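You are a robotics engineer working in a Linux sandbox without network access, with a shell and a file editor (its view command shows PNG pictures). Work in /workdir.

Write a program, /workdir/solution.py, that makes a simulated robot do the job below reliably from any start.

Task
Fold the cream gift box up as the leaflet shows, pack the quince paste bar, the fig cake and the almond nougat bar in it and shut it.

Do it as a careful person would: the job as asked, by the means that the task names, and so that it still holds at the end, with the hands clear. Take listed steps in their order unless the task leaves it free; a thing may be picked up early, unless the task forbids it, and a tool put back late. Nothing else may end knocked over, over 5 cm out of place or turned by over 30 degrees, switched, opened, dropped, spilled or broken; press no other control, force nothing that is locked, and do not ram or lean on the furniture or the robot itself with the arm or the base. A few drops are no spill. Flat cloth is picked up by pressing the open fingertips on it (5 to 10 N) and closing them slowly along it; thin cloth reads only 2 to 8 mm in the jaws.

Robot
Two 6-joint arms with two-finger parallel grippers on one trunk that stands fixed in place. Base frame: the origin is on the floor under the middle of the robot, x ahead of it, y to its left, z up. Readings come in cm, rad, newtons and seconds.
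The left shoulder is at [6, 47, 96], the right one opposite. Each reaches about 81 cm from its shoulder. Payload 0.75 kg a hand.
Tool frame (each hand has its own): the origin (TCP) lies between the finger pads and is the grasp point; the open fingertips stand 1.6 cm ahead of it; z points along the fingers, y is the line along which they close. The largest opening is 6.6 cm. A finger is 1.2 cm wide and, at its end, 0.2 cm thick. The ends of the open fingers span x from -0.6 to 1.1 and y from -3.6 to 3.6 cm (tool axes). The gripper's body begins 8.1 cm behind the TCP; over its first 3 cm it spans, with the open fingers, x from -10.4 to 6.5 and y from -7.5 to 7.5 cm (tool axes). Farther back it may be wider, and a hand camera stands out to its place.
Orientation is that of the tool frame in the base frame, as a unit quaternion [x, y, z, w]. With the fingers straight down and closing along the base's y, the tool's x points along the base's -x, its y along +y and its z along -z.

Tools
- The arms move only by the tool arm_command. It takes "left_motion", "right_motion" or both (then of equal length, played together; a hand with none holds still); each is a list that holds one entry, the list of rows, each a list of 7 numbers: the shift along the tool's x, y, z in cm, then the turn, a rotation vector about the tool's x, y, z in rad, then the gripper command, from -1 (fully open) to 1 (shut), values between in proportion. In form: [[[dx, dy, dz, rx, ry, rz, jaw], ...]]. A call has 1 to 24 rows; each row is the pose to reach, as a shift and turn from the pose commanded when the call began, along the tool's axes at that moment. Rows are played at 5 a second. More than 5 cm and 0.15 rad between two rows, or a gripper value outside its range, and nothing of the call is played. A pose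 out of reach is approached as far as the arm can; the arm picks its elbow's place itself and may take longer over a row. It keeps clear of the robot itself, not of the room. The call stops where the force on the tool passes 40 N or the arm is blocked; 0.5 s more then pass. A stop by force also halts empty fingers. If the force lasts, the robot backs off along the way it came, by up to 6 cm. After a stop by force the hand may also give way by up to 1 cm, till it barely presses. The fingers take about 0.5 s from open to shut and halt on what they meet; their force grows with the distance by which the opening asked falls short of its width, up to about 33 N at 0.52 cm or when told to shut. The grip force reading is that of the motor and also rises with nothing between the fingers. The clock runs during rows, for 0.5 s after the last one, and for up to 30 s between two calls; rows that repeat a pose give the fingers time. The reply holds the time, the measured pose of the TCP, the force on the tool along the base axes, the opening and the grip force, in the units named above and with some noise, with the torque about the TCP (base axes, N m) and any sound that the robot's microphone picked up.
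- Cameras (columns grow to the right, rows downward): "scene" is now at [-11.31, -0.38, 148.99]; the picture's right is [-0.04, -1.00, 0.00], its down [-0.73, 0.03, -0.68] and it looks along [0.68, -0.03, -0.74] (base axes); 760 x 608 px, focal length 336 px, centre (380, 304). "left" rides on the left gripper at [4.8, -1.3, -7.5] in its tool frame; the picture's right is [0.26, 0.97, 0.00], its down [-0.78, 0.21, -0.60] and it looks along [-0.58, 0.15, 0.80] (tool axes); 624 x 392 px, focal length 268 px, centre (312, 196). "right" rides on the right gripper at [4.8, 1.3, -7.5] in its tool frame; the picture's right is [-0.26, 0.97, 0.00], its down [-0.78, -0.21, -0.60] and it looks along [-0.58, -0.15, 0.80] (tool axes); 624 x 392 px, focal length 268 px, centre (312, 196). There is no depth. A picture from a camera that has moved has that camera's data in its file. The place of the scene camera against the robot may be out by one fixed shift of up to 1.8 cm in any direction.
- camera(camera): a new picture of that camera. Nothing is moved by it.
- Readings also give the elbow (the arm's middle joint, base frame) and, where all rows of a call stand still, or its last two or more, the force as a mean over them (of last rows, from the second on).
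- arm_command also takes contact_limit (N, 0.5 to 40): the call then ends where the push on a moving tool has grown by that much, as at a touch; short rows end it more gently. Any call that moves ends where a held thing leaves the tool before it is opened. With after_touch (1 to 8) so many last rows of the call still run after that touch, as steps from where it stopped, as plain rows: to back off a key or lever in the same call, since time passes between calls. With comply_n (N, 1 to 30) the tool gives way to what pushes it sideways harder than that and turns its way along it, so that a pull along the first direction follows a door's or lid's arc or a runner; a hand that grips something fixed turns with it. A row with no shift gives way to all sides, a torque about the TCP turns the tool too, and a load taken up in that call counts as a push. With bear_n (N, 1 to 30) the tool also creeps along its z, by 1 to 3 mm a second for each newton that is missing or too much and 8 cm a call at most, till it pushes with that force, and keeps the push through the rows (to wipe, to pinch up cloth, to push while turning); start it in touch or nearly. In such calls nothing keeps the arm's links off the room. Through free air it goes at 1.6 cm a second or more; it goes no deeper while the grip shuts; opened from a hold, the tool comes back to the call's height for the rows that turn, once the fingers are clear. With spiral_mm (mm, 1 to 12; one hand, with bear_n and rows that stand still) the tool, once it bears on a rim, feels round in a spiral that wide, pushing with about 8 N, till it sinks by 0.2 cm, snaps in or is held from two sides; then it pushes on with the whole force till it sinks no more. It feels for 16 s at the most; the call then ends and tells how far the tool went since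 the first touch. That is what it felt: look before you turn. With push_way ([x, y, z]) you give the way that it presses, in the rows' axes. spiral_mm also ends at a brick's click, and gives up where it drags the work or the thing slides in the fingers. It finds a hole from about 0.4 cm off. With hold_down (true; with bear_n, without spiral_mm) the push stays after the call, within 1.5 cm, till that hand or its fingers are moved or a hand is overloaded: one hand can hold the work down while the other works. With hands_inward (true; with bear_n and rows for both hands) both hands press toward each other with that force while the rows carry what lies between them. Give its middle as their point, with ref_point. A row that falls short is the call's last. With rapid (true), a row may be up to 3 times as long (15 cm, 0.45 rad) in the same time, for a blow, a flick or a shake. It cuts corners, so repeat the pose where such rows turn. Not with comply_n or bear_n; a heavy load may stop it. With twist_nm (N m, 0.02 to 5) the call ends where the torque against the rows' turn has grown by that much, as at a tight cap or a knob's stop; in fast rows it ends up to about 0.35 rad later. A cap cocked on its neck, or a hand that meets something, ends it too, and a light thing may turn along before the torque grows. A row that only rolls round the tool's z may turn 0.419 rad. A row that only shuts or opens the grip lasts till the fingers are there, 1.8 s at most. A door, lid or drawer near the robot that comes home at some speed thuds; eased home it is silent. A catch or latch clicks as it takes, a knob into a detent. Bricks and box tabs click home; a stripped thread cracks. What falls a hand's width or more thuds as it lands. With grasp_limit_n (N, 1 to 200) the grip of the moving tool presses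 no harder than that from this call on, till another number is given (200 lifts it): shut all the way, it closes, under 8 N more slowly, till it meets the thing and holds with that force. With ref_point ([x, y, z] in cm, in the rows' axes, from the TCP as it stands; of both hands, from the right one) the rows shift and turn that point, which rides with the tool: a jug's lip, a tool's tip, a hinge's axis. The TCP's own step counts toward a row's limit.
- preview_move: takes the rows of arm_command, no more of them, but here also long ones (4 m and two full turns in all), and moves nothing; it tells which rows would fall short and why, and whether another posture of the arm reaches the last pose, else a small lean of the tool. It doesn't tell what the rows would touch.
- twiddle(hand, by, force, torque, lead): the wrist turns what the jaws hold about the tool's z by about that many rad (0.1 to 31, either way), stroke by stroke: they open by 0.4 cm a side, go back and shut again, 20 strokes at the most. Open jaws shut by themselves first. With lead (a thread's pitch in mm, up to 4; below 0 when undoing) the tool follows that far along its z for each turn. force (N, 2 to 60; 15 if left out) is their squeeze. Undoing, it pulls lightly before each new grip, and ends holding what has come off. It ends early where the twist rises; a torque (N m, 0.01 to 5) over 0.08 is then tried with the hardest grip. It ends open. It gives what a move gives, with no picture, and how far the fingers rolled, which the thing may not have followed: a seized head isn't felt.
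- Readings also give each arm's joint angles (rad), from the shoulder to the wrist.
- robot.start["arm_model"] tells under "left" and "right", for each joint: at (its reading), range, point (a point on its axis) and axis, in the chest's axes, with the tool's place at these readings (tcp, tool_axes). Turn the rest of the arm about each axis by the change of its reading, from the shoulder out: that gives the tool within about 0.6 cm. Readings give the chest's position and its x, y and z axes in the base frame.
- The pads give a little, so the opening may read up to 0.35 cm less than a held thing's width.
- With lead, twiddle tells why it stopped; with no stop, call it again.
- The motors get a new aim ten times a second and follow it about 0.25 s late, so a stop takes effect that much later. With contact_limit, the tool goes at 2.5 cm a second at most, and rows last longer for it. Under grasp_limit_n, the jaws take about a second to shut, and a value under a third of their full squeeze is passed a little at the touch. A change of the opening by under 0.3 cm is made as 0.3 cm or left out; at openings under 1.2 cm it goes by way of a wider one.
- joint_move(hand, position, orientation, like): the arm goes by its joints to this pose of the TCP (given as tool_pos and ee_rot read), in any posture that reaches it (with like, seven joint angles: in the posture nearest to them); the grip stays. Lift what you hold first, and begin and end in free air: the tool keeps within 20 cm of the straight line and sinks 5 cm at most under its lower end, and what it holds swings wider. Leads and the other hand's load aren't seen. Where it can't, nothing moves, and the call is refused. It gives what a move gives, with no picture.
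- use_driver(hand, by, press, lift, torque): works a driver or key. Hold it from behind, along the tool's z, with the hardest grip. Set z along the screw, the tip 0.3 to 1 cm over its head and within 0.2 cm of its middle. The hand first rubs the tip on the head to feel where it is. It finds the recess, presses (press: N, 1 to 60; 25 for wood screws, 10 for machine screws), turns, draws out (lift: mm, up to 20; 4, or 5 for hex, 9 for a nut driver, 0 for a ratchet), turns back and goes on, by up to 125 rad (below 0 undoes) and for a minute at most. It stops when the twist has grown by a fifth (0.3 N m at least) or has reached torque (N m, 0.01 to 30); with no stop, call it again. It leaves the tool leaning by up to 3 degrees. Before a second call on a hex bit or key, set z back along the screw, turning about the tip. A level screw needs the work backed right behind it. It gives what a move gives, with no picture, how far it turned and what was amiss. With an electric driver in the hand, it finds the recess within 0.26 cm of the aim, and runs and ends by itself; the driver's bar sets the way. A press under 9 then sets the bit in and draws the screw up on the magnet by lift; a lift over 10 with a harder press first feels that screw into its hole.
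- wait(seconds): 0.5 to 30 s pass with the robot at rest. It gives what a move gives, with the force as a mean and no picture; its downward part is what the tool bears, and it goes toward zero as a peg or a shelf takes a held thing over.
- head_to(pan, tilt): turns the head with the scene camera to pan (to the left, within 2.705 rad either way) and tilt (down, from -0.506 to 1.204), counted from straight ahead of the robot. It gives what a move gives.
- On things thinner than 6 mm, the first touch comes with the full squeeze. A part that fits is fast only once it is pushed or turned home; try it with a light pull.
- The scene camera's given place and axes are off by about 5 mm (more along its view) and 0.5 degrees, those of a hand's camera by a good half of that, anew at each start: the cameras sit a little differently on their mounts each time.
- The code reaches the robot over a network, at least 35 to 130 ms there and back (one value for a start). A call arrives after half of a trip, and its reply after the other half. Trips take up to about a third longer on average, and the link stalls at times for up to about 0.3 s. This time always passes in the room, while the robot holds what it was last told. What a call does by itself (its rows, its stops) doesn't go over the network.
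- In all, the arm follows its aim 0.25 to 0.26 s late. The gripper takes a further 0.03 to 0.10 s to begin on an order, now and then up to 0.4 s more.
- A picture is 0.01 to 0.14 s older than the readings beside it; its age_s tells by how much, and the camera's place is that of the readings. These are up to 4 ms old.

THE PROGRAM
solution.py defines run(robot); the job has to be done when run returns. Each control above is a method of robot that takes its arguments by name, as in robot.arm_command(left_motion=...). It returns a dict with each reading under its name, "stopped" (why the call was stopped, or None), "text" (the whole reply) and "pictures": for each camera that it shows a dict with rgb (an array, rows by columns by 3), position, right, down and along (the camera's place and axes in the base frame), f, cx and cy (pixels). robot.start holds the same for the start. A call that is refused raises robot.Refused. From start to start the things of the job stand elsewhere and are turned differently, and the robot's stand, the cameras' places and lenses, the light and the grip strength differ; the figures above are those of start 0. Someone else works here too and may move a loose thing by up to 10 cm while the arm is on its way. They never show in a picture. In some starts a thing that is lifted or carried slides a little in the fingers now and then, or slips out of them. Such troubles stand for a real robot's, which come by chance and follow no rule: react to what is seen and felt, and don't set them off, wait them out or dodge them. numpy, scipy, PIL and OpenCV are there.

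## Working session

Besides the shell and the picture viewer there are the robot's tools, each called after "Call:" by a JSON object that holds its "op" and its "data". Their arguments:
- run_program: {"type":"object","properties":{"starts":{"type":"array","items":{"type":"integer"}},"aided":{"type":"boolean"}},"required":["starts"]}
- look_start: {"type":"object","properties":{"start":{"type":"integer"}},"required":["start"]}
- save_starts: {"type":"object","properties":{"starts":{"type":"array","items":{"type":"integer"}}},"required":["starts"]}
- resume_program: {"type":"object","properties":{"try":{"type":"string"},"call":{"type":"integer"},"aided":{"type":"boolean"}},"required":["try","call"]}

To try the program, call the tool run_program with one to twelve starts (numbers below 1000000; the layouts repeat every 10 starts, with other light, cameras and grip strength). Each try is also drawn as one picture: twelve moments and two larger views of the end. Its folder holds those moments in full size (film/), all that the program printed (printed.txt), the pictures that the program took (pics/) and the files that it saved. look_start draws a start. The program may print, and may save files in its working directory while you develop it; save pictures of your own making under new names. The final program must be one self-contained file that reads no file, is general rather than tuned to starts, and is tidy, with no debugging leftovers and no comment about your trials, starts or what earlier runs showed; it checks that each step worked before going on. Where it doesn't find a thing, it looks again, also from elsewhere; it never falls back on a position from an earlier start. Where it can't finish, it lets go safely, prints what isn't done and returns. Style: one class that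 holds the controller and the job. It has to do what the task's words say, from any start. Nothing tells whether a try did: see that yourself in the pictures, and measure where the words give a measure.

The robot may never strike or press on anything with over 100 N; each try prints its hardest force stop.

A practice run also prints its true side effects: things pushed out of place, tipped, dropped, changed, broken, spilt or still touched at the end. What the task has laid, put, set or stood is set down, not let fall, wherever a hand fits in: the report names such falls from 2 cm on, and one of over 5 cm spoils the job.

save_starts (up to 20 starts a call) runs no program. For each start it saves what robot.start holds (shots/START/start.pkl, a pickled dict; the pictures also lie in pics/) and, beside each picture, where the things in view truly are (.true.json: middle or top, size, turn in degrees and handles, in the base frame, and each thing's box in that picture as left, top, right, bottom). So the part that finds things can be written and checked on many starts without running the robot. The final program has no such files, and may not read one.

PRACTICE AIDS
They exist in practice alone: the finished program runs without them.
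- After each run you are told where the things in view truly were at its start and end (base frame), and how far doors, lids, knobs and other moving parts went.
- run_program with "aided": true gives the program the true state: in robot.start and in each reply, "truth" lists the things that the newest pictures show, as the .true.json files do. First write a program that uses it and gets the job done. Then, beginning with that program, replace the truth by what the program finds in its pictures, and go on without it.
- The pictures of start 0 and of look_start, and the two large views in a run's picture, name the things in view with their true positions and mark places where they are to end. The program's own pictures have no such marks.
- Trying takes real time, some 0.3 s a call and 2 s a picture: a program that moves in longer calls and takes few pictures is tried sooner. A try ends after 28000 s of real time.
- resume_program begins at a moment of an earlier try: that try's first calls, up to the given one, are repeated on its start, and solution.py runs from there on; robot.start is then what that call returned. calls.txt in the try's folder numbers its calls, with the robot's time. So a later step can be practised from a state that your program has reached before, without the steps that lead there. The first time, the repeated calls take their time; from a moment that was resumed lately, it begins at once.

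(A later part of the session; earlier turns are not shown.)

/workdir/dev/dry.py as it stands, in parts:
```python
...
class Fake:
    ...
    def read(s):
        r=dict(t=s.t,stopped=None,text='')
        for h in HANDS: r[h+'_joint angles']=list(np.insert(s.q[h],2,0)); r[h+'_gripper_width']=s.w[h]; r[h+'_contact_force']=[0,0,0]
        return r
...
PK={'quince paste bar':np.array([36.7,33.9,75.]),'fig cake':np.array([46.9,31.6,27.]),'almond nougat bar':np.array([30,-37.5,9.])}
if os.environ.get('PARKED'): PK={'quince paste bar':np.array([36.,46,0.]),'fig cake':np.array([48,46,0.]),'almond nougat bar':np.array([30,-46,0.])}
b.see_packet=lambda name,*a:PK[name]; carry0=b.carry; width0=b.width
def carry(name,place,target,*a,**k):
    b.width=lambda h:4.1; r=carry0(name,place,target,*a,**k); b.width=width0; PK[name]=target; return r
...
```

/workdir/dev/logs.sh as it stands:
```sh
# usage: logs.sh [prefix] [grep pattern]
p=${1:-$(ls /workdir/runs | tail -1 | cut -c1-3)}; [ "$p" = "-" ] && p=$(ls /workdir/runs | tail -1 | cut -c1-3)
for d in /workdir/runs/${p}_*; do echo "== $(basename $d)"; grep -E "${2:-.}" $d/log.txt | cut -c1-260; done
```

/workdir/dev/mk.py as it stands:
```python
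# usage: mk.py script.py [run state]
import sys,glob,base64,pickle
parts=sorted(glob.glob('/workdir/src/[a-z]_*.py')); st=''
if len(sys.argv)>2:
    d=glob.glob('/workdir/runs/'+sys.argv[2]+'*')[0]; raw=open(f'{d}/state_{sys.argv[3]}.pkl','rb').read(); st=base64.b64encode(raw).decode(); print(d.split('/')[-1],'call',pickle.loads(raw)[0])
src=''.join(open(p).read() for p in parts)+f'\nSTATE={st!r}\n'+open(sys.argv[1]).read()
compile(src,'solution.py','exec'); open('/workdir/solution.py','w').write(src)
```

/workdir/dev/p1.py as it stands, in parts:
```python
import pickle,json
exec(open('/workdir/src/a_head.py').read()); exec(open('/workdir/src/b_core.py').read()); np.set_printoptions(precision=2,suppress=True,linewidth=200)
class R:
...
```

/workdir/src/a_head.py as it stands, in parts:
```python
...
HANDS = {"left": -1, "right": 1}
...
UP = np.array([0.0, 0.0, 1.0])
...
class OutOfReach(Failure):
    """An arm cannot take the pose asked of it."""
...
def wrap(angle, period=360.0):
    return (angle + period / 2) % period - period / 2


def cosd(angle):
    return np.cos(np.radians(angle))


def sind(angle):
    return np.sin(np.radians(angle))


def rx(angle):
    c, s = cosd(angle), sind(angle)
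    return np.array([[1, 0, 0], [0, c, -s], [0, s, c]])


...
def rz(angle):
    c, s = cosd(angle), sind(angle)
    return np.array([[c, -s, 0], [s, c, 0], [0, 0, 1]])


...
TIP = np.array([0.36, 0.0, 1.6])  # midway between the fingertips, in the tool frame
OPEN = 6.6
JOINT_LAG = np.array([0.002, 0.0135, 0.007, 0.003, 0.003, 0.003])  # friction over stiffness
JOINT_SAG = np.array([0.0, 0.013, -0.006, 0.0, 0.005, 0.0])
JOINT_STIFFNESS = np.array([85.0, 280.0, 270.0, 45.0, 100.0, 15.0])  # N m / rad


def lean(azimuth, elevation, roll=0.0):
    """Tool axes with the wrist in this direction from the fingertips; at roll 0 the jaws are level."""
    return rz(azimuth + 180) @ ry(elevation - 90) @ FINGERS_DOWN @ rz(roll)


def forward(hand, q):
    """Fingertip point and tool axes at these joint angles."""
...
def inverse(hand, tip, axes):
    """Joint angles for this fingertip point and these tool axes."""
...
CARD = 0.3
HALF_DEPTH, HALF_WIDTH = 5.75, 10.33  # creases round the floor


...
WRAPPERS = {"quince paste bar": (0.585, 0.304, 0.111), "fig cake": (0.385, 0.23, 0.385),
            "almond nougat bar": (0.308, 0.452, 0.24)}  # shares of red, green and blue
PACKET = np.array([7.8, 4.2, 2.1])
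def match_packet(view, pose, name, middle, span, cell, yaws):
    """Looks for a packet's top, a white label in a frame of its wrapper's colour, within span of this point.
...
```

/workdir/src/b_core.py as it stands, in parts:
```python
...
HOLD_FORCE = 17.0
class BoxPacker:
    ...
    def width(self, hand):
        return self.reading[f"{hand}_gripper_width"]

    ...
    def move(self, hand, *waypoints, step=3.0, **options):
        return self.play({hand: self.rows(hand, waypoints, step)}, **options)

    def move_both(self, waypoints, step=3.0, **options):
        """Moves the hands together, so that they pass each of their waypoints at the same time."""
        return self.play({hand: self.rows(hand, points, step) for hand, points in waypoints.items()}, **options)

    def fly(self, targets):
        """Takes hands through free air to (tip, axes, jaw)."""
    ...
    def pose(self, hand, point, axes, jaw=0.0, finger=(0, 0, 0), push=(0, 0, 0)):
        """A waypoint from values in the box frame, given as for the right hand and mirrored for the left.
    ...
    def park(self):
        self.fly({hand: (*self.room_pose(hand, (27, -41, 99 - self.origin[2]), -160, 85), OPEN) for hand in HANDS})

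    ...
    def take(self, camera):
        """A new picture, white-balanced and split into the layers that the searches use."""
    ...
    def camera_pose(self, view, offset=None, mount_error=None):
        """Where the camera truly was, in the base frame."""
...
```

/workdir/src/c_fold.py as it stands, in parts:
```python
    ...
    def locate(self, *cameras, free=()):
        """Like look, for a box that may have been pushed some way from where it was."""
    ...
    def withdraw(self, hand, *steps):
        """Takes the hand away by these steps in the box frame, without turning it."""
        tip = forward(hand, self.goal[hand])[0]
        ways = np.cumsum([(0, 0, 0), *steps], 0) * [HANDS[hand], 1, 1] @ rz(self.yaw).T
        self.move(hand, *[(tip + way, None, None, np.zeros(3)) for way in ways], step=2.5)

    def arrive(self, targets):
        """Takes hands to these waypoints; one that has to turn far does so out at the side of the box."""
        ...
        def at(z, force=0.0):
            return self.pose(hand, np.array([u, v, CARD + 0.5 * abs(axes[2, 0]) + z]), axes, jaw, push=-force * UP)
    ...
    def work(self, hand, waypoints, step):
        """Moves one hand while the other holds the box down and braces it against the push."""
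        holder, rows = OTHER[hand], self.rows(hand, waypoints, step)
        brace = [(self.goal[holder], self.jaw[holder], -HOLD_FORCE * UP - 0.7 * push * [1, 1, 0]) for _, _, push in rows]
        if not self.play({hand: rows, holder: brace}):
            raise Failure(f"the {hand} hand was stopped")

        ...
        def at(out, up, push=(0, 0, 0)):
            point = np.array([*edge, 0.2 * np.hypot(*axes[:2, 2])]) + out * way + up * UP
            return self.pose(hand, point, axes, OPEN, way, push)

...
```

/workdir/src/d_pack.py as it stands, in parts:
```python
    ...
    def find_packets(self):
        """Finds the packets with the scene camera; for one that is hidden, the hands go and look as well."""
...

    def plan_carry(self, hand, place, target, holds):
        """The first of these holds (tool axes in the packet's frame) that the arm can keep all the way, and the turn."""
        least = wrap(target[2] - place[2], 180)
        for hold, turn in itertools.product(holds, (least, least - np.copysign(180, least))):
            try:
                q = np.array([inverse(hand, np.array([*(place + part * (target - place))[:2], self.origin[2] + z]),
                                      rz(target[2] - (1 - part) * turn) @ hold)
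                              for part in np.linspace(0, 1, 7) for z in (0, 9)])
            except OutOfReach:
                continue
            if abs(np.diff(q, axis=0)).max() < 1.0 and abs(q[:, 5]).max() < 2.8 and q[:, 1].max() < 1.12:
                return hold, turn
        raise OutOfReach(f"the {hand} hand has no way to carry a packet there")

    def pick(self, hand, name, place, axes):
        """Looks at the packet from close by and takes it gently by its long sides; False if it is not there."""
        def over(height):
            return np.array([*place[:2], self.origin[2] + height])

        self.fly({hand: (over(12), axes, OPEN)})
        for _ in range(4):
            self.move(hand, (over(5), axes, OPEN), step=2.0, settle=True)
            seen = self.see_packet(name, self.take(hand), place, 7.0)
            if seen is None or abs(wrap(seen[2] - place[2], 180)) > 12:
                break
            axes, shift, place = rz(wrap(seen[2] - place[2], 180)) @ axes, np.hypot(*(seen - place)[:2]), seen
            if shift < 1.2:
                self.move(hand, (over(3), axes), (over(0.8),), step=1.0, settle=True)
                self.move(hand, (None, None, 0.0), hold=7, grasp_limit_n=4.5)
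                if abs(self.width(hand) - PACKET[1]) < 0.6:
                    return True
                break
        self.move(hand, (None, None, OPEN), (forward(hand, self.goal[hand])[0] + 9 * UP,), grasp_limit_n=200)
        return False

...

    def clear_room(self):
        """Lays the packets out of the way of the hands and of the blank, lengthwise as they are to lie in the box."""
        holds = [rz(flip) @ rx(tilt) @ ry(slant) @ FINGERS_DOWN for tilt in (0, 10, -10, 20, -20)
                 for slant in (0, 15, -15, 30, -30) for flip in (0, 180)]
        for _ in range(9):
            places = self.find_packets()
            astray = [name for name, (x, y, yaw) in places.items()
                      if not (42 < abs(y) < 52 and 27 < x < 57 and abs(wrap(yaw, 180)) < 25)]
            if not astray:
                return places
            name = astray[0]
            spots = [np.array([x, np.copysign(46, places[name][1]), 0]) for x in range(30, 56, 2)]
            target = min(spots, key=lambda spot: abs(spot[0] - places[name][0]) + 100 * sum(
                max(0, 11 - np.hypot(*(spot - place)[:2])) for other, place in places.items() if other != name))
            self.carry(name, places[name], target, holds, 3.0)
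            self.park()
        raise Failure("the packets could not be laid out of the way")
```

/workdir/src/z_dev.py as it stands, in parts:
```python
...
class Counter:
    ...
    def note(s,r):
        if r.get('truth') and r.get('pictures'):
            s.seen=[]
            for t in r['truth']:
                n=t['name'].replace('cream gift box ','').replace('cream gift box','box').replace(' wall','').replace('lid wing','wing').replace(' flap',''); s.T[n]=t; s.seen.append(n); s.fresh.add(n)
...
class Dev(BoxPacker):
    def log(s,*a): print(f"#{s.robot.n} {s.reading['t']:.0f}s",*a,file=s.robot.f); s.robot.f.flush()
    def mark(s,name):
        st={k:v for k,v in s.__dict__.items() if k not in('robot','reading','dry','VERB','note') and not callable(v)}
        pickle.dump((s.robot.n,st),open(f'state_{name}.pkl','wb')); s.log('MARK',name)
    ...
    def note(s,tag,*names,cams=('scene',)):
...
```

Call:
{"op": "resume_program", "data": {"try": "049_start7", "call": 279, "aided": true}}

```text
start 7: the program ran to its end; ended at 507 s after 27 calls; force stops 0; side effects: none; picture: runs/052_start7/film.png
truly, at the start (base frame, cm): cream gift box middle [37.3, -10.1, 74.1], turned -60.0 degrees; quince paste bar middle [36.7, 33.9, 75.0], turned -105.0 degrees; cream gift box inside top [37.6, -9.9, 74.3], turned -60.0 degrees; fig cake middle [46.9, 31.6, 75.0], turned 27.0 degrees; almond nougat bar middle [30.0, -37.5, 75.0], turned -171.0 degrees; cream gift box left inner wall middle [27.8, 6.3, 74.1], turned to 0.0 degrees (shut 90.0, open 0.0); cream gift box left wall top middle [29.3, 3.8, 74.1], turned to 0.0 degrees (shut 90.0, open 0.0); cream gift box left back ear middle [38.2, 4.9, 74.1], turned to 0.0 degrees (shut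 90.0, open 0.0); cream gift box front wall middle [30.1, -14.3, 74.1], turned to 0.0 degrees (shut 90.0, open 0.0); cream gift box left outer wall middle [30.8, 1.2, 74.1], turned to -0.0 degrees (shut 90.0, open 0.0); cream gift box right front ear middle [36.4, -25.0, 74.1], turned to -0.0 degrees (shut 90.0, open 0.0); cream gift box left lid wing middle [46.2, 8.0, 74.1], turned to 0.0 degrees (shut 90.0, open 0.0); cream gift box right outer wall middle [43.8, -21.3, 74.1], turned to -0.0 degrees (shut 90.0, open 0.0); cream gift box left front ear middle [23.9, -3.4, 74.1], turned to -0.0 degrees (shut 90.0, open 0.0); cream gift box right wall top middle [45.3, -23.9, 74.1], turned to 0.0 degrees (shut 90.0, open 0.0); cream gift box back wall middle [44.6, -5.8, 74.1], turned to -0.0 degrees (shut 90.0, open 0.0)
truly, at the end (base frame, cm): cream gift box middle [39.0, 0.2, 74.1], turned -90.0 degrees; quince paste bar middle [36.0, 46.3, 75.0], turned -179.0 degrees; cream gift box inside top [39.4, 0.2, 74.3], turned -90.0 degrees; fig cake middle [48.0, 46.4, 75.0], turned 1.0 degrees; almond nougat bar middle [31.1, -45.7, 75.0], turned -180.0 degrees; cream gift box left lid wing middle [44.2, 11.2, 85.2], turned to 18.2 degrees (shut 90.0, open 0.0); cream gift box right lid wing middle [44.9, -10.9, 85.2], turned to -1.4 degrees (shut 90.0, open 0.0); cream gift box right wall top middle [39.0, -9.8, 79.5], turned to 80.7 degrees (shut 90.0, open 0.0); cream gift box left wall top middle [39.0, 10.2, 79.5], turned to 80.4 degrees (shut 90.0, open 0.0); cream gift box right outer wall middle [39.0, -10.1, 76.8], turned to 89.5 degrees (shut 90.0, open 0.0); cream gift box left outer wall middle [39.0, 10.6, 76.8], turned to 89.5 degrees (shut 90.0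, open 0.0); cream gift box right inner wall middle [39.0, -9.4, 77.0], turned to 98.5 degrees (shut 90.0, open 0.0); cream gift box left inner wall middle [39.0, 9.8, 77.0], turned to 98.7 degrees (shut 90.0, open 0.0)
truly, parts that move: cream gift box left inner wall turns from 90 (shut) to 0 (open) degrees: 0 at the start, 0 to 98.7 on the way, 98.7 at the end; cream gift box left wall top turns from 90 (shut) to 0 (open) degrees: 0 at the start, 0 to 80.4 on the way, 80.4 at the end; cream gift box left back ear turns from 90 (shut) to 0 (open) degrees: 0 at the start, 0 to 89.5 on the way, 89.5 at the end; cream gift box front wall turns from 90 (shut) to 0 (open) degrees: 0 at the start, 0 to 89.1 on the way, 89.1 at the end; cream gift box left outer wall turns from 90 (shut) to 0 (open) degrees: -0 at the start, -0 to 89.5 on the way, 89.5 at the end; cream gift box right front ear turns from 90 (shut) to 0 (open) degrees: -0 at the start, -0 to 90 on the way, 89.5 at the end; cream gift box left lid wing turns from 90 (shut) to 0 (open) degrees: 0 at the start, 0 to 18.2 on the way, 18.2 at the end; cream gift box right outer wall turns from 90 (shut) to 0 (open) degrees: -0 at the start, -0 to 90.5 on the way, 89.5 at the end
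```

```bash
cd /workdir && sh dev/logs.sh
```

```text
== 052_start7
#281 478s    upright [12.11 -0.8   5.39] Router:89 Rtop:2 Rinner:17 front:88 back:87 box [39.0, 0.3, 74.1] -90.0 F [-3 -1 21] [ 0  0 -5]
#284 481s    level [11.42 -0.83  5.62] Router:90 Rtop:43 Rinner:32 front:88 back:87 box [39.0, 0.3, 74.1] -90.0 F [-3 -3 19] [ 2 -2  9]
#284 481s MARK level2
#286 483s    top [11.43 -0.99  4.49] Router:89 Rtop:99 Rinner:54 front:88 back:87 box [39.0, 0.3, 74.1] -90.0 F [-1 -1 18] [ 0 -1 11]
#288 486s    astride Router:89 Rtop:98 Rinner:57 front:88 back:88 box [39.0, 0.3, 74.1] -90.0 F [-3 -2 20] [ 0 -1  4]
#291 489s    squeezed 0.88 Router:90 Rtop:70 Rinner:110 front:87 back:87 box [39.0, 0.2, 74.1] -90.0 F [-2 -2 19] [-4  1  0]
#294 492s    gripped 0.90 [10.14 -0.91  1.83] Router:90 Rtop:77 Rinner:103 front:87 back:87 box [39.0, 0.2, 74.1] -90.0 F [-3 -1 19] [-3  1 -4]
   #295 TEXT ['heard: click, click']
#296 494s    slid 0.92 [10.15 -1.    0.96] Router:90 Rtop:81 Rinner:100 front:89 back:89 box [39.0, 0.2, 74.1] -90.0 F [-1  0 19] [-1  0 11]
#299 497s    released Router:90 Rtop:81 Rinner:98 front:89 back:89 box [39.0, 0.2, 74.1] -90.0 F [-1 -2 19] [-1  0 -6]
#303 507s    look 276 err [-0.39 -0.34] -0.6 {}
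#306 507s    two front:~85 back:~84 lid:? Ltop:80 Rtop:81 box [39.0, 0.2, 74.1] -90.0 F [2 5 0] [-1  0 -4]
#306 507s MARK two
```

```bash
cd /workdir && grep -hE "pushed|ear done|turned|rest|back done" runs/03[5-8]_*/log.txt runs/028_*/log.txt | cut -c1-90 | tail -24; cat dev/hand.py
```

```text
#119 217s    pushed back:~137 lid:26 Lwing:21 box [38.3, 0.5, 74.2] -89.0 F [0 4 5] [ 3 -4
#123 221s    back done back:~71 lid:? Lwing:18 box [38.3, 0.5, 74.2] -89.0 F [ 2  5 -5] [ 
#129 230s    pushed back:63 Lbe:159 box [38.3, 0.5, 74.2] -89.0 F [-5 -5  3] [ 2 -2 20]
#131 232s    ear done back:~62 Lbe:81 box [38.3, 0.5, 74.2] -89.0 F [ 3  4 -6] [ 2 -3 21]
#137 241s    pushed front:67 Lfe:150 box [38.5, 0.4, 74.2] -89.0 F [0 2 2] [ 2 -3 20]
#139 243s    ear done front:~66 Lfe:76 box [38.5, 0.4, 74.2] -89.0 F [ 0  0 -5] [ 2 -2 21]
#149 260s    pushed back:65 Rbe:153 box [38.5, 0.4, 74.1] -90.0 F [-4 -4 23] [ 4 -6  4]
#151 262s    ear done back:~62 Rbe:78 box [38.5, 0.4, 74.1] -90.0 F [-4 -4 24] [-3  5 -7]
#157 271s    pushed front:67 Rfe:153 box [38.5, 0.4, 74.1] -90.0 F [-3 -3 24] [0 2 2]
#159 273s    ear done front:~64 Rfe:78 box [38.5, 0.4, 74.1] -90.0 F [-4 -4 23] [ 0 -1 -5]
#88 166s    turned {'front': 137} box [37.8, 0.1, 74.1] -89.0 tilt 0 F [ 1.  3. -3.] [ 6. 
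#90 169s    rest {'front': 74} box [38.0, 0.5, 74.2] -89.0 tilt 0 F [ 1.  2. -3.] [-5.  1.
#97 178s    rests on rod {'front': 71, 'back': 0} box [38.2, 0.6, 74.2] -88.0 tilt 0 F [-2
#107 191s    pushed {'back': 0, 'lid': None, 'left wing': None} box [38.3, 0.7, 74.1] -88.
#118 207s    pushed {'back': None, 'lid': None, 'left wing': None} box [38.3, 0.8, 74.2] -
#122 211s    back done {'back': None, 'lid': None, 'left wing': 1} box [38.3, 0.8, 74.2] -
#128 220s    pushed {'back': 0, 'left back ear': 1} box [38.3, 0.8, 74.2] -88.0 tilt 0 F [
#132 222s    ear done {'back': None, 'left back ear': 1} box [38.3, 0.8, 74.2] -88.0 tilt 
#138 231s    pushed {'front': 64, 'left front ear': 148} box [38.3, 0.8, 74.2] -88.0 tilt 
#140 233s    ear done {'front': 64, 'left front ear': 75} box [38.3, 0.8, 74.2] -88.0 tilt
#150 249s    pushed {'back': 0, 'right back ear': 1} box [38.4, 0.8, 74.2] -88.0 tilt 0 F 
#154 252s    ear done {'back': None, 'right back ear': 1} box [38.4, 0.8, 74.2] -88.0 tilt
#160 260s    pushed {'front': 65, 'right front ear': 140} box [38.4, 0.8, 74.1] -88.0 tilt
#162 263s    ear done {'front': 65, 'right front ear': 71} box [38.4, 0.8, 74.1] -88.0 til
# shape of a hand in its tool frame (convex parts), clearances and drawings; needs a_head names in globals
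import numpy as np, itertools, functools
from scipy.spatial import ConvexHull
def boxpts(x,y,z): return np.array(list(itertools.product(x,y,z)),float)
@functools.lru_cache(None)
def parts(jaw,side=1):
    out={}
    for s in (-1,1):
        out['f%s'%('+' if s>0 else '-')]=np.concatenate([boxpts((-0.16,0.88),(s*jaw/2,s*(jaw/2+0.2)),(1.6,)),boxpts((-2.0,2.3),(s*jaw/2,s*(jaw/2+2.2)),(-4.6,)),boxpts((-1.8,2.0),(s*jaw/2,s*(jaw/2+2.8)),(-8.1,))])
    out['rail']=boxpts((-2.8,2.5),(-7.5,7.5),(-8.1,-10.5))
    out['cam']=np.concatenate([boxpts((4.0,6.5),(side*0.2,side*2.4),(-7.2,-9)),boxpts((2,),(0,side*1.5),(-9,-10.5))])
    out['d405']=np.concatenate([boxpts((-10.4,-6),(-2.3,2.3),(-9.5,-14)),boxpts((-2.5,),(-2,2),(-9.5,-12))])
    out['body']=boxpts((-2.8,2.5),(-3.5,3.5),(-10.5,-22))
    res={}
    for n,P in out.items():
        H=ConvexHull(P); E=set()
        for s in H.simplices: E|={tuple(sorted(p)) for p in itertools.combinations(s,2)}
        S=np.concatenate([np.linspace(P[a],P[b],max(2,int(np.linalg.norm(P[a]-P[b])/0.8))) for a,b in E])
        res[n]=(P,np.unique(H.equations.round(6),axis=0),S)
    return res
def panel_grid(outline):
    lo,hi=outline.min(0),outline.max(0); g=np.array([(u,v,0.15) for u in np.arange(lo[0],hi[0],0.5) for v in np.arange(lo[1],hi[1],0.5)])
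    c=np.float32(outline[:,:2]); g=g[[cv2.pointPolygonTest(c,(float(p[0]),float(p[1])),False)>0 for p in g]]
    return np.concatenate([g.reshape(-1,3),outline]+[np.linspace(a,b,int(np.linalg.norm(a-b)/0.3)+2) for a,b in zip(outline,np.roll(outline,1,0))])
GRID={n:panel_grid(p[3]) for n,p in PANELS.items()}
def sdist(eq,pts): return (pts@eq[:,:3].T+eq[:,3]).max(1).min()
def clearances(hands,origin,yaw,folds,far=66):
    out={}; fr=panel_frames(folds); W={n:origin+(g@fr[n][0].T+fr[n][1])@rz(yaw).T for n,g in GRID.items()}
    world={}
    for h,(tip,R,jaw) in hands.items():
        ps=parts(round(float(jaw),1),HANDS[h]); loc={n:(w-tip)@R+TIP for n,w in W.items()}
        for n,(P,eq,S) in ps.items():
            S=tip+(S-TIP)@R.T; world[h,n]=S; k=h[0].upper()+'.'+n
            out[k,'table']=S[:,2].min()-origin[2]
            out[k,'platform']=np.maximum(S[:,0]-19.5,S[:,2]-83).min(); out[k,'leaflet']=(far+0.25*(S[:,2]-origin[2])-S[:,0]).min()
            for m,l in loc.items(): out[k,m]=sdist(eq,l)-0.15
    if len(hands)==2:
        for a,b_ in (('left','right'),('right','left')):
            tip,R,jaw=hands[a]
            for n,(P,eq,S) in parts(round(float(jaw),1),HANDS[a]).items():
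                for m in parts(6.6):
                    key=('L.'+n,'R.'+m) if a=='left' else ('L.'+m,'R.'+n)
                    out[key]=min(out.get(key,99),sdist(eq,(world[b_,m]-tip)@R+TIP))
    return out
def tight(c,limit=0.8): return {k:round(float(v),1) for k,v in sorted(c.items(),key=lambda x:x[1]) if v<(limit if k[1][:2]!='R.' else limit+1)}
def draw(hands,origin,yaw,folds,label='',S=7):
    ims=[]; fr=panel_frames(folds)
    for ax,c in (((0,1),(0,4)),((0,2),(0,15)),((1,2),(2,15))):
        im=np.full((40*S,56*S if ax[0]==0 else 44*S,3),255,np.uint8); px=lambda P:np.int32(np.c_[(P[:,ax[0]]-c[0])*S+im.shape[1]/2,-(P[:,ax[1]]-c[1])*S+im.shape[0]/2])
        for n,p in PANELS.items(): cv2.polylines(im,[px(p[3]@fr[n][0].T+fr[n][1])],True,(0,140,0),1,cv2.LINE_AA)
        for h,(tip,R,jaw) in hands.items():
            for n,(P,_,_) in parts(round(float(jaw),1),HANDS[h]).items(): cv2.polylines(im,[cv2.convexHull(px((tip+(P-TIP)@R.T-origin)@rz(yaw)))],True,(200,0,0) if h=='left' else (0,0,220),1,cv2.LINE_AA)
        cv2.rectangle(im,(0,0),(im.shape[1]-1,im.shape[0]-1),(0,0,0)); ims.append(im)
    cv2.putText(ims[0],label,(4,14),0,0.5,(0,0,0)); return np.hstack(ims)
```

```bash
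cd /workdir && python3 - <<'E'
p='src/d_pack.py'; s=open(p).read()
a=s.index('    def carry('); b=s.index('    def clear_room')
s=s[:a]+'''    def carry(self, name, place, target, holds, into_box=False):
        """Takes a packet from its place to the target (x, y, yaw); False if it did not get there."""
        hand = "left" if place[1] > 0 else "right"
        hold, turn = self.plan_carry(hand, place, target, holds)
        if not self.pick(hand, name, place, rz(target[2] - turn) @ hold):
            return False
        tip, down = forward(hand, self.goal[hand])[0], np.array([*target[:2], self.origin[2] + 0.8 + CARD * into_box])
        if into_box:
            beside = self.pose(hand, np.array([22.0, 0.0, 3.3]), np.eye(3))[0]
            way = [(tip + 2.5 * UP,), (beside, rz(target[2]) @ hold), (beside + 4.4 * UP,), (down + 6.6 * UP,)]
        else:
            way = [(tip + 3 * UP,), (down + 3 * UP, rz(target[2]) @ hold)]
        held = (self.move(hand, *way, step=2.0, settle=True) and self.width(hand) > PACKET[1] - 0.6
                and self.move(hand, (down + 1.5 * UP,), step=1.0, settle=True) and self.move(hand, (down,), step=0.5, hold=1))
        self.move(hand, (None, None, PACKET[1] + 0.6), hold=2)
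        self.move(hand, (forward(hand, self.goal[hand])[0] + 9 * UP,), step=2.0)
        self.move(hand, (None, None, OPEN), grasp_limit_n=200)
        return held

'''+s[b:]
s=s.replace("self.carry(name, places[name], target, holds, 3.0)","self.carry(name, places[name], target, holds)")
s+='''
    def pack(self):
        """Lays the packets side by side in the box."""
        places = self.find_packets()
        slots = [-5.4, 0.0, 5.4]
        for name in sorted(places, key=lambda name: -places[name][1]):
            self.locate()
            target = np.array([*self.at([slots.pop(0), 0.35, 0])[:2], self.yaw + 90])
            self.carry(name, places[name], target, [rz(-90) @ lean(-90, 75, 180)], into_box=True)
            self.withdraw("left" if places[name][1] > 0 else "right", (16, -3, 2))
            self.park()
'''
open(p,'w').write(s)
E
cat > dev/s16.py <<'E'
def script(b):
    b.folds.update({'front':89.,'back':89.})
    b.pack(); b.locate(); b.mark('packed')
    if not getattr(b,'dry',0):
        v=b.take('scene')
        for n in WRAPPERS: b.log(n,match_packet(v,b.camera_pose(v),n,b.origin+2.4*UP,12,0.25,range(0,180,6)),b.robot.T.get(n,{}).get('centre'))
E
python3 dev/mk.py dev/s16.py 052 two && PARKED=1 python3 dev/dry.py
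```

```text
052_start7 call 306Traceback (most recent call last):
  File "/workdir/dev/dry.py", line 48, in <module>
    try: script(b)
         ~~~~~~^^^
  File "<string>", line 1202, in script
  File "<string>", line 1107, in pack
  File "/workdir/dev/dry.py", line 29, in carry
    b.width=lambda h:4.1; r=carry0(name,place,target,*a,**k); b.width=width0; PK[name]=target; return r
                            ~~~~~~^^^^^^^^^^^^^^^^^^^^^^^^^^
  File "<string>", line 1184, in carry
  File "<string>", line 1066, in carry
  File "<string>", line 1040, in plan_carry
OutOfReach: the left hand has no way to carry a packet there
```

```bash
cd /workdir && sed -i 's/(least, least - np.copysign(180, least))):/sorted((least, least - 180, least + 180), key=abs)):/; s/np.array(\[22.0, 0.0, 3.3\])/np.array([24.0, 0.0, 3.3])/' src/d_pack.py && python3 dev/mk.py dev/s16.py 052 two && PARKED=1 python3 dev/dry.py
```

```text
052_start7 call 306Traceback (most recent call last):
  File "/workdir/dev/dry.py", line 48, in <module>
    try: script(b)
         ~~~~~~^^^
  File "<string>", line 1202, in script
  File "<string>", line 1107, in pack
  File "/workdir/dev/dry.py", line 29, in carry
    b.width=lambda h:4.1; r=carry0(name,place,target,*a,**k); b.width=width0; PK[name]=target; return r
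                            ~~~~~~^^^^^^^^^^^^^^^^^^^^^^^^^^
  File "<string>", line 1184, in carry
  File "<string>", line 1075, in carry
  File "<string>", line 450, in move
  File "<string>", line 402, in rows
  File "<string>", line 112, in inverse
OutOfReach: a joint of the left arm is at its limit: [0.3  0.01 0.34 3.12]
```

```bash
cd /workdir && python3 - <<'E'
p='src/d_pack.py'; s=open(p).read()
a=s.index('    def plan_carry('); b=s.index('    def pick')
s=s[:a]+'''    def plan_carry(self, hand, place, target, holds, into_box):
        """Waypoints from the packet's place to the target, with the first of these holds that the arm can keep."""
        start, end = (np.array([*point[:2], self.origin[2] + 0.8]) for point in (place, target))
        beside = self.pose(hand, np.array([23.0, 0.0, 0.8]), np.eye(3))[0]
        least = wrap(target[2] - place[2], 180)
        for hold, turn in itertools.product(holds, sorted((least, least - 180, least + 180), key=abs)[:2]):
            way = [(start + part * ((beside if into_box else end) - start) + 2.5 * UP,
                    rz(target[2] - (1 - part) * turn) @ hold) for part in np.linspace(0, 1, 6)]
            if into_box:
                way += [(beside + 6.9 * UP, way[-1][1]), (end + 6.9 * UP, way[-1][1])]
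            way = [(start, way[0][1]), *way, (end + CARD * into_box * UP, way[-1][1])]
            try:
                q = np.array([inverse(hand, tip + z * UP, axes) for tip, axes in way for z in (0, 9)])
            except OutOfReach:
                continue
            if abs(np.diff(q, axis=0)).max() < 1.0 and abs(q[:, 5]).max() < 2.8 and q[:, 1].max() < 1.12 and q[:, 4].min() > 0.25:
                return way
        raise OutOfReach(f"the {hand} hand has no way to carry a packet there")

'''+s[b:]
a=s.index('        hold, turn = self.plan_carry('); b=s.index('        self.move(hand, (None, None, PACKET[1] + 0.6)')
s=s[:a]+'''        way = self.plan_carry(hand, place, target, holds, into_box)
        if not self.pick(hand, name, place, way[0][1]):
            return False
        tip, down = forward(hand, self.goal[hand])[0], way[-1][0]
        held = (self.move(hand, (tip + 2.5 * UP,), *way[2:-1], step=2.0, settle=True) and self.width(hand) > PACKET[1] - 0.6
                and self.move(hand, (down + 1.5 * UP,), step=1.0, settle=True) and self.move(hand, (down,), step=0.5, hold=1))
'''+s[b:]
s=s.replace("abs(wrap(yaw, 180)) < 25)]","abs(wrap(yaw - np.copysign(50, y), 180)) < 20)]")
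s=s.replace("np.array([x, np.copysign(46, places[name][1]), 0])","np.array([x, *np.copysign((46, 50), places[name][1])])")
s=s.replace("lengthwise as they are to lie in the box","turned so that they can be carried into the box")
open(p,'w').write(s)
p='dev/dry.py'; s=open(p).read()
s=s.replace("b.see_packet=","if os.environ.get('PARKED')=='2': PK={'quince paste bar':np.array([30.,46,50.]),'fig cake':np.array([54,46,50.]),'almond nougat bar':np.array([42,-46,-50.])}\nb.see_packet=")
open(p,'w').write(s)
E
python3 dev/mk.py dev/s16.py 052 two && PARKED=2 python3 dev/dry.py;  PARKED=1 python3 dev/dry.py
```

```text
052_start7 call 306
#309 pick/pick 5 L.d405|platform:0.2@4
#310 pick/pick 1 L.d405|platform:0.2@0
#315 carry/carry 1 L.f-|left top:-0.1@0 L.f-|left inner:-0.1@0 L.f-|left front ear:0.3@0 L.f-|left outer:0.5@0
#345 carry/carry 1 R.f+|right top:-0.1@0 R.f+|right inner:-0.1@0 R.f+|right front ear:0.3@0 R.f+|right outer:0.5@0
dry ok, calls 45 time 97Traceback (most recent call last):
  File "/workdir/dev/dry.py", line 49, in <module>
    try: script(b)
         ~~~~~~^^^
  File "<string>", line 1202, in script
  File "<string>", line 1107, in pack
  File "/workdir/dev/dry.py", line 30, in carry
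    b.width=lambda h:4.1; r=carry0(name,place,target,*a,**k); b.width=width0; PK[name]=target; return r
                            ~~~~~~^^^^^^^^^^^^^^^^^^^^^^^^^^
  File "<string>", line 1184, in carry
  File "<string>", line 1071, in carry
  File "<string>", line 1045, in plan_carry
OutOfReach: the left hand has no way to carry a packet there
```

```bash
cd /workdir && python3 - <<'E'
p='src/d_pack.py'; s=open(p).read()
s=s.replace("27 < x < 57","31 < x < 59").replace("range(30, 56, 2)","range(34, 57)")
s=s.replace("""            if abs(np.diff(q, axis=0)).max() < 1.0 and abs(q[:, 5]).max() < 2.8 and q[:, 1].max() < 1.12 and q[:, 4].min() > 0.25:
""","""            if (abs(np.diff(q, axis=0)).max() < 1.0 and abs(q[:, 5]).max() < 2.8 and q[:, 1].max() < 1.12
                    and q[:, 4].min() > 0.25 and all(self.has_room(tip, axes) for tip, axes in way)):
""")
s=s.replace("    def plan_carry(",'''    def has_room(self, tip, axes):
        """Whether the hand keeps off the robot's stand and the leaflet."""
        x, y, z = (tip + (HAND_CORNERS - TIP) @ axes.T).T
        return not (((x < STAND[0] + 1.5) & (z < STAND[1] + 1.5)) | ((x > self.far - 1.5) & (abs(y) < 30))).any()

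    def plan_carry(''')
open(p,'w').write(s)
p='src/a_head.py'; s=open(p).read()
s=s.replace("OPEN = 6.6\n","""OPEN = 6.6
HAND_CORNERS = np.array([(x, y, z) for x, reach, z in ((-10.4, 2.3, -9.5), (-2.8, 7.5, -8.1), (2.5, 7.5, -8.1), (6.5, 2.4, -7.2))
                         for y in (-reach, reach)])
STAND = (19.5, 83.0)  # front and top of the platform that carries the arms
""")
open(p,'w').write(s)
E
sed -i 's/    b.pack();/    b.clear_room(); b.mark("reparked"); b.pack();/' dev/s16.py
python3 dev/mk.py dev/s16.py 052 two && PARKED=1 python3 dev/dry.py
```

```text
052_start7 call 306
#351 carry/carry 1 L.f-|left top:-0.1@0 L.f-|left inner:-0.1@0 L.f-|left front ear:0.3@0 L.f-|left outer:0.5@0
#381 carry/carry 1 R.f+|right top:-0.1@0 R.f+|right inner:-0.1@0 R.f+|right front ear:0.3@0 R.f+|right outer:0.5@0
dry ok, calls 81 time 155
```

Call:
{"op": "resume_program", "data": {"try": "052_start7", "call": 306, "aided": true}}

```text
start 7: the program ran to its end; ended at 675 s after 97 calls; force stops 0; side effects: none; picture: runs/053_start7/film.png
truly, at the start (base frame, cm): cream gift box middle [37.3, -10.1, 74.1], turned -60.0 degrees; quince paste bar middle [36.7, 33.9, 75.0], turned -105.0 degrees; cream gift box inside top [37.6, -9.9, 74.3], turned -60.0 degrees; fig cake middle [46.9, 31.6, 75.0], turned 27.0 degrees; almond nougat bar middle [30.0, -37.5, 75.0], turned -171.0 degrees; cream gift box left inner wall middle [27.8, 6.3, 74.1], turned to 0.0 degrees (shut 90.0, open 0.0); cream gift box left wall top middle [29.3, 3.8, 74.1], turned to 0.0 degrees (shut 90.0, open 0.0); cream gift box left back ear middle [38.2, 4.9, 74.1], turned to 0.0 degrees (shut 90.0, open 0.0); cream gift box front wall middle [30.1, -14.3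, 74.1], turned to 0.0 degrees (shut 90.0, open 0.0); cream gift box left outer wall middle [30.8, 1.2, 74.1], turned to -0.0 degrees (shut 90.0, open 0.0); cream gift box right front ear middle [36.4, -25.0, 74.1], turned to -0.0 degrees (shut 90.0, open 0.0); cream gift box left lid wing middle [46.2, 8.0, 74.1], turned to 0.0 degrees (shut 90.0, open 0.0); cream gift box right outer wall middle [43.8, -21.3, 74.1], turned to -0.0 degrees (shut 90.0, open 0.0); cream gift box left front ear middle [23.9, -3.4, 74.1], turned to -0.0 degrees (shut 90.0, open 0.0); cream gift box right wall top middle [45.3, -23.9, 74.1], turned to 0.0 degrees (shut 90.0, open 0.0); cream gift box back wall middle [44.6, -5.8, 74.1], turned to -0.0 degrees (shut 90.0, open 0.0)
truly, at the end (base frame, cm): cream gift box middle [38.5, 0.3, 74.1], turned -91.0 degrees; quince paste bar middle [39.0, 5.6, 75.3], turned 178.0 degrees; cream gift box inside top [38.9, 0.3, 74.3], turned -91.0 degrees; fig cake middle [38.7, 0.6, 75.3], turned 0.0 degrees; almond nougat bar middle [38.6, -4.7, 75.3], turned 179.0 degrees; cream gift box right lid wing middle [44.1, -10.9, 85.2], turned to -1.4 degrees (shut 90.0, open 0.0); cream gift box left lid wing middle [43.8, 11.2, 85.2], turned to 17.8 degrees (shut 90.0, open 0.0); cream gift box right wall top middle [38.3, -9.7, 79.5], turned to 80.7 degrees (shut 90.0, open 0.0); cream gift box left wall top middle [38.7, 10.3, 79.5], turned to 80.4 degrees (shut 90.0, open 0.0); cream gift box right outer wall middle [38.3, -10.1, 76.8], turned to 89.5 degrees (shut 90.0, open 0.0); cream gift box right inner wall middle [38.4, -9.4, 77.0], turned to 98.4 degrees (shut 90.0, open 0.0); cream gift box left inner wall middle [38.7, 9.9, 77.0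], turned to 98.7 degrees (shut 90.0, open 0.0); cream gift box tuck flap middle [44.1, 0.2, 92.9], turned to 0.0 degrees (shut 90.0, open 0.0)
truly, parts that move: cream gift box left inner wall turns from 90 (shut) to 0 (open) degrees: 0 at the start, 0 to 98.7 on the way, 98.7 at the end; cream gift box left wall top turns from 90 (shut) to 0 (open) degrees: 0 at the start, 0 to 80.4 on the way, 80.4 at the end; cream gift box left back ear turns from 90 (shut) to 0 (open) degrees: 0 at the start, 0 to 89.5 on the way, 89.5 at the end; cream gift box front wall turns from 90 (shut) to 0 (open) degrees: 0 at the start, 0 to 89.3 on the way, 89.3 at the end; cream gift box left outer wall turns from 90 (shut) to 0 (open) degrees: -0 at the start, -0 to -0 on the way, -0 at the end; cream gift box right front ear turns from 90 (shut) to 0 (open) degrees: -0 at the start, -0 to 90 on the way, 89.5 at the end; cream gift box left lid wing turns from 90 (shut) to 0 (open) degrees: 0 at the start, 0 to 18.2 on the way, 17.8 at the end; cream gift box right outer wall turns from 90 (shut) to 0 (open) degrees: -0 at the start, -0 to 90.5 on the way, 89.5 at the end
```

```bash
cd /workdir && sh dev/logs.sh
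```

```text
== 053_start7
#310 511s    see qui left err [-0.1 -0.3] -1.0
#312 515s pick qui True width 4.16 grip 3.1
#319 526s carry qui True [36.  46.2  1.5] -> [36. 46. 50.] true [36.2, 46.6, 75.0] -129.0 0
#324 533s    see fig left err [ 0.  -0.5] -1.0
#326 538s pick fig True width 4.09 grip 6.4
#333 548s carry fig True [47.9 46.   1.5] -> [48. 46. 50.] true [47.8, 46.4, 75.0] 51.0 0
#338 555s    see alm right err [-1.1 -0.2] -1.5
#340 559s pick alm True width 4.12 grip 5.0
#347 568s carry alm True [ 30.  -46.1   0. ] -> [ 34. -46. -50.] true [34.9, -45.9, 75.0] 131.0 0
#349 572s MARK reparked
#351 572s    look 305 err [-0.4  -0.31] -0.4 {}
#354 579s    see qui left err [-0.1 -0.3] 0.0
#356 583s pick qui True width 4.18 grip 3.0
#364 598s carry qui True [36.2 46.4 49.5] -> [38.99  5.29 -0.43] true [39.3, 5.7, 75.3] 180.0 0
#368 607s    look 294 err [-0.4  -0.27] -0.3 {}
#371 613s    see fig left err [-0.1 -0.3] -1.5
#373 617s pick fig True width 4.09 grip 5.8
#381 633s carry fig True [47.7 46.1 49.5] -> [38.65  0.41 -2.31] true [38.8, 0.8, 75.3] -1.0 0
#385 642s    look 297 err [-0.39 -0.36] -0.3 {}
#388 648s    see alm right err [-1.  -0.5] -0.5
#390 652s pick alm True width 4.1 grip 6.9
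#398 666s carry alm True [ 33.9 -46.5 130.5] -> [38.44 -4.97 -2.3 ] true [38.6, -4.7, 75.3] 179.0 0
#402 675s    look 296 err [-0.39 -0.34] -0.5 {}
#402 675s MARK packed
#403 675s quince paste bar (0.9543535709381104, array([38.61,  5.46,  0.  ])) [39.0, 5.6, 75.3]
#403 675s fig cake (1.146081566810608, array([38.36,  0.21,  0.  ])) [38.7, 0.6, 75.3]
#403 675s almond nougat bar (1.4106216430664062, array([38.11, -5.04,  0.  ])) [38.6, -4.7, 75.3]
```

```bash
cd /workdir && sed -i 's/grasp_limit_n=4.5/grasp_limit_n=3.5/' src/d_pack.py && python3 - <<'E'
p='src/c_fold.py'; s=open(p).read()
s=s.replace("""        brace = [(self.goal[holder], self.jaw[holder], -HOLD_FORCE * UP - 0.7 * push * [1, 1, 0]) for _, _, push in rows]""",
"""        brace = [(self.goal[holder], self.jaw[holder], self.push[holder] * UP - 0.7 * push * [1, 1, 0]) for _, _, push in rows]""")
open(p,'w').write(s)
p='src/a_head.py'; s=open(p).read()
s=s.replace("HALF_DEPTH, HALF_WIDTH = 5.75, 10.33  # creases round the floor\n","HALF_DEPTH = 5.75\nLID_HINGE = np.array([0.0, 5.8, 5.43])\nFRONT = np.array([0.0, -1.0, 0.0])\n")
open(p,'w').write(s)
E
grep -n HALF_WIDTH src/*; cat > src/e_shut.py <<'E'

    # ---------------------------------------------------------------------------------- shutting

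    def on_lid(self, hand, fold, point, axes, jaw=0.0, finger=(0, 0, 0), push=(0, 0, 0)):
        """A waypoint that rides on the lid: point and axes are counted from its hinge, with the lid upright."""
        return self.pose(hand, LID_HINGE + rx(fold) @ point, rx(fold) @ axes, jaw, rx(fold) @ finger, push)

    def hold_wing(self, hand):
        """Pinches a wing that still lies in the lid's plane, to hold the lid and the box."""
        def at(u, jaw, force=0.0):
            return self.on_lid(hand, 0, [u, -0.25, 7.8], lean(0, 20, 180), jaw, push=-force * UP)

        self.arrive({hand: at(17, OPEN)})
        self.move(hand, at(10.2, OPEN), step=1.5, settle=True)
        self.move(hand, at(10.2, 0.0), hold=3)
        self.move(hand, at(10.2, 0.0, 9))
        self.note("held %.2f" % self.width(hand), "lid", "left wing")

    def fold_flap(self, hand, name):
        """Pushes the tuck flap or a wing forward from behind and pinches it flat against the lid."""
        crease, outward, axes = (([3.5, 0, 11.17], UP, lean(0, 55, 180)) if name == "tuck"
                                 else ([9.2, 0, 7.2], np.array([1, 0, 0]), lean(0, 20, 180)))

        def at(fold, radius=3.5, force=0.0):
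            normal = cosd(fold) * FRONT - sind(fold) * outward
            point = crease + radius * (cosd(fold) * outward + sind(fold) * FRONT) - 0.3 * normal
            return self.on_lid(hand, 0, point, axes, max(1.2 - point[1], 0.0), FRONT, force * normal)

        self.arrive({hand: at(-18, 8.0)})
        self.work(hand, [at(-30)] + [at(fold, force=3) for fold in range(0, 61, 15)], 0.6)
        self.note("60", "lid", name)
        self.work(hand, [at(fold, force=3) for fold in range(75, 166, 15)], 0.6)
        self.note("165", "lid", name)
        self.work(hand, [self.on_lid(hand, 0, crease - 3.0 * outward + 0.15 * FRONT, axes)] * 4, 0.6)
        self.note("flat %.2f" % self.width(hand), "lid", name)
        if name == "tuck":
            self.work(hand, [at(fold) for fold in range(150, 59, -30)] + [at(30, 8.0)], 1.5)
            self.note("rest", "lid", name)
        self.folds[name] = 85.0 if name == "tuck" else 170.0

    def let_go_wing(self, hand, fold):
        """Opens the jaws that hold the lid's edge and draws them out to the side."""
        tip, axes = forward(hand, self.goal[hand])
        self.move(hand, (tip, axes, 3.0, np.zeros(3)), (tip - 3 * axes[:, 2], axes, 5.0), (tip - 9 * axes[:, 2],), step=1.0)

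    def lower_lid(self):
        """Swings the lid half shut with both wings held flat, so that they come down inside the side walls."""
        self.move_both({hand: [self.on_lid(hand, fold, [6.2, -0.15, 7.2], lean(0, 20, 180), push=-4 * UP)
                               for fold in range(0, 51, 5)] for hand in HANDS}, step=1.0)
        self.folds["lid"] = 50.0

    def press_lid(self, fold, above=0.0, force=0.0, radius=8.8):
        """The left hand's waypoint with its fingertips on top of the lid."""
        return self.pose("left", LID_HINGE + rx(fold) @ [2.5, 0.45 + above, radius], lean(0, 58, 180), push=-force * UP)

    def tuck_in(self):
        """The right hand pushes the tuck flap in behind the front wall while the left one presses the lid down."""
        def guide(v, z):
            return self.pose("right", np.array([4.0, v, z]), lean(-85, 42, 0))

        self.arrive({"right": guide(-11, 11)})
        self.move("left", self.press_lid(57), step=0.5)
        self.note("57", "lid", "tuck", "left wing", "right wing")
        self.move("right", guide(-7.5, 8.6), guide(-4.0, 8.4), step=0.6)
        self.note("guided", "lid", "tuck")
        self.move_both({"left": [self.press_lid(62), self.press_lid(68), self.press_lid(73)],
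                        "right": [guide(-4.1, 7.8), guide(-4.4, 7.1), guide(-4.9, 6.8)]}, step=0.3)
        self.note("in", "lid", "tuck")
        self.move("right", guide(-8, 7.5), guide(-11, 11), step=1.5)
        self.move("left", self.press_lid(82), self.press_lid(90), self.press_lid(90, force=18), step=0.4, hold=2)
        self.note("home", "lid", "tuck")
        self.withdraw("left", (0, 0, 3), (4, 0, 8))
        self.folds.update(lid=90.0, tuck=90.0)
        self.note("free", "lid", "tuck", "left wing", "right wing")
E
cat > dev/s17.py <<'E'
def script(b):
    b.folds['left wing']=10.
    b.hold_wing('left'); b.fold_flap('right','tuck'); b.mark('tuck'); b.fold_flap('right','right wing')
    b.move('right',(None,None,None,-9*UP)); b.let_go_wing('left',0); b.fold_flap('left','left wing'); b.mark('wings')
    b.lower_lid(); b.note('half','lid','tuck'); b.mark('half')
    b.let_go_wing('left',50); b.folds['left wing']=88.; b.note('left out','lid','left wing')
    b.fly({'left':b.on_lid('left',50,[15,4,9],np.eye(3))[:1]+b.press_lid(50)[1:]}); b.fly({'left':b.press_lid(50,4)}); b.move('left',b.press_lid(50),step=0.7)
    b.let_go_wing('right',50); b.folds['right wing']=88.; b.note('right out','lid','right wing'); b.mark('trapped')
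    b.tuck_in()
E
python3 dev/mk.py dev/s17.py 053 packed && python3 dev/dry.py 2>&1 | cut -c1-190
```

```text
053_start7 call 402
#407 hold_wing 1 L.f+|left wing:-0.5@0 L.f-|left wing:-0.3@0 L.f-|lid:0.5@0 L.f+|lid:0.5@0
#408 hold_wing 2 L.f+|left wing:-0.5@1 L.f-|left wing:-0.3@1 L.f-|lid:0.5@1 L.f+|lid:0.5@1
#414 fold_flap/arrive 7 R.f-|tuck:0.7@5 R.f+|tuck:0.7@5
#415 fold_flap 17 L.f+|left wing:-0.5@1 L.f-|left wing:-0.3@1 L.f-|lid:0.5@1 L.f+|lid:0.5@1 R.f-|tuck:-0.5@9 R.f+|tuck:0.7@11
#419 fold_flap 13 L.f+|left wing:-0.5@1 L.f-|left wing:-0.3@1 L.f-|lid:0.5@1 L.f+|lid:0.5@1 R.f+|tuck:0.7@1 R.rail|tuck:0.7@12
#423 fold_flap 4 R.f+|tuck:-0.6@1 R.f+|lid:-0.5@1 L.f+|left wing:-0.5@1 L.f-|left wing:-0.3@1 R.f-|lid:0.2@1 R.f-|tuck:0.2@1
#427 fold_flap 11 L.f+|left wing:-0.5@1 L.f-|left wing:-0.3@1 L.f-|lid:0.5@1 L.f+|lid:0.5@1 R.f+|tuck:0.7@1 R.f+|lid:0.8@3
#434 fold_flap 17 L.f+|left wing:-0.5@1 L.f-|left wing:-0.3@1 L.f-|lid:0.5@1 L.f+|lid:0.5@1 R.f-|right wing:-0.2@9
#438 fold_flap 13 L.f+|left wing:-0.5@1 L.f-|left wing:-0.3@1 L.f-|lid:0.5@1 L.f+|lid:0.5@1
#442 fold_flap 4 R.f+|right wing:-0.5@1 L.f+|left wing:-0.5@1 R.f+|lid:-0.5@1 L.f-|left wing:-0.3@1 R.f-|lid:0.2@1 R.f-|right wing:0.2@1
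#446  2 R.f+|lid:-0.5@1 R.f+|right wing:-0.5@1 R.f-|right wing:-0.3@1 R.f-|lid:0.2@1
#449 fold_flap 17 R.f+|lid:-0.5@1 R.f+|right wing:-0.5@1 R.f-|right wing:-0.3@1 R.f-|lid:0.2@1 L.f+|left wing:-0.2@11
#453 fold_flap 13 R.f+|lid:-0.5@1 R.f+|right wing:-0.5@1 R.f-|right wing:-0.3@1 R.f-|lid:0.2@1 L.f+|left wing:0.4@12
#457 fold_flap 4 L.f+|left wing:-0.6@1 R.f+|lid:-0.5@1 L.f-|lid:-0.5@1 R.f+|right wing:-0.5@1 L.f-|left wing:-0.5@1 R.f-|right wing:-0.3@1
#461 lower_lid 11 L.f-|lid:-0.3@1 R.f+|lid:-0.3@1 L.f-|left wing:-0.3@1 R.f+|right wing:-0.3@1 L.f+|left wing:0.2@1 R.f-|right wing:0.2@1
#471  6 L.f+|lid:-0.1@5 L.f-|lid:0.1@5 L.f+|tuck:0.6@5
#478 tuck_in/arrive 33 R.rail|platform:0.7@7 R.f-|platform:-4.0@17 R.f+|platform:-4.0@17
#480 tuck_in 3 L.f+|lid:-0.5@2 L.f-|lid:-0.4@2 L.f+|tuck:-0.2@2
#484 tuck_in 14 R.f-|tuck:-0.6@13 R.f+|tuck:-0.6@13
#488 tuck_in 10 L.f+|lid:-0.9@3 R.f-|tuck:-0.7@3 R.f+|tuck:-0.6@1 L.f+|tuck:-1.0@9 L.f-|lid:-0.9@9 L.f-|tuck:-0.0@9
#492 tuck_in 7 R.cam|platform:0.3@1
#493 tuck_in 12 L.f-|lid:-1.3@5 L.f+|tuck:-1.3@5 L.f-|tuck:-0.6@7 L.f+|lid:-0.1@1 L.f-|left wing:-0.1@7 L.f+|left wing:0.3@7
#497 tuck_in/withdraw 10 L.f-|lid:-1.3@1 L.f+|tuck:-1.2@1 L.f-|tuck:-0.6@1 L.f-|left wing:-0.1@1 L.rail|lid:0.2@1 L.f+|lid:0.3@1
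dry ok, calls 98 time 101
```

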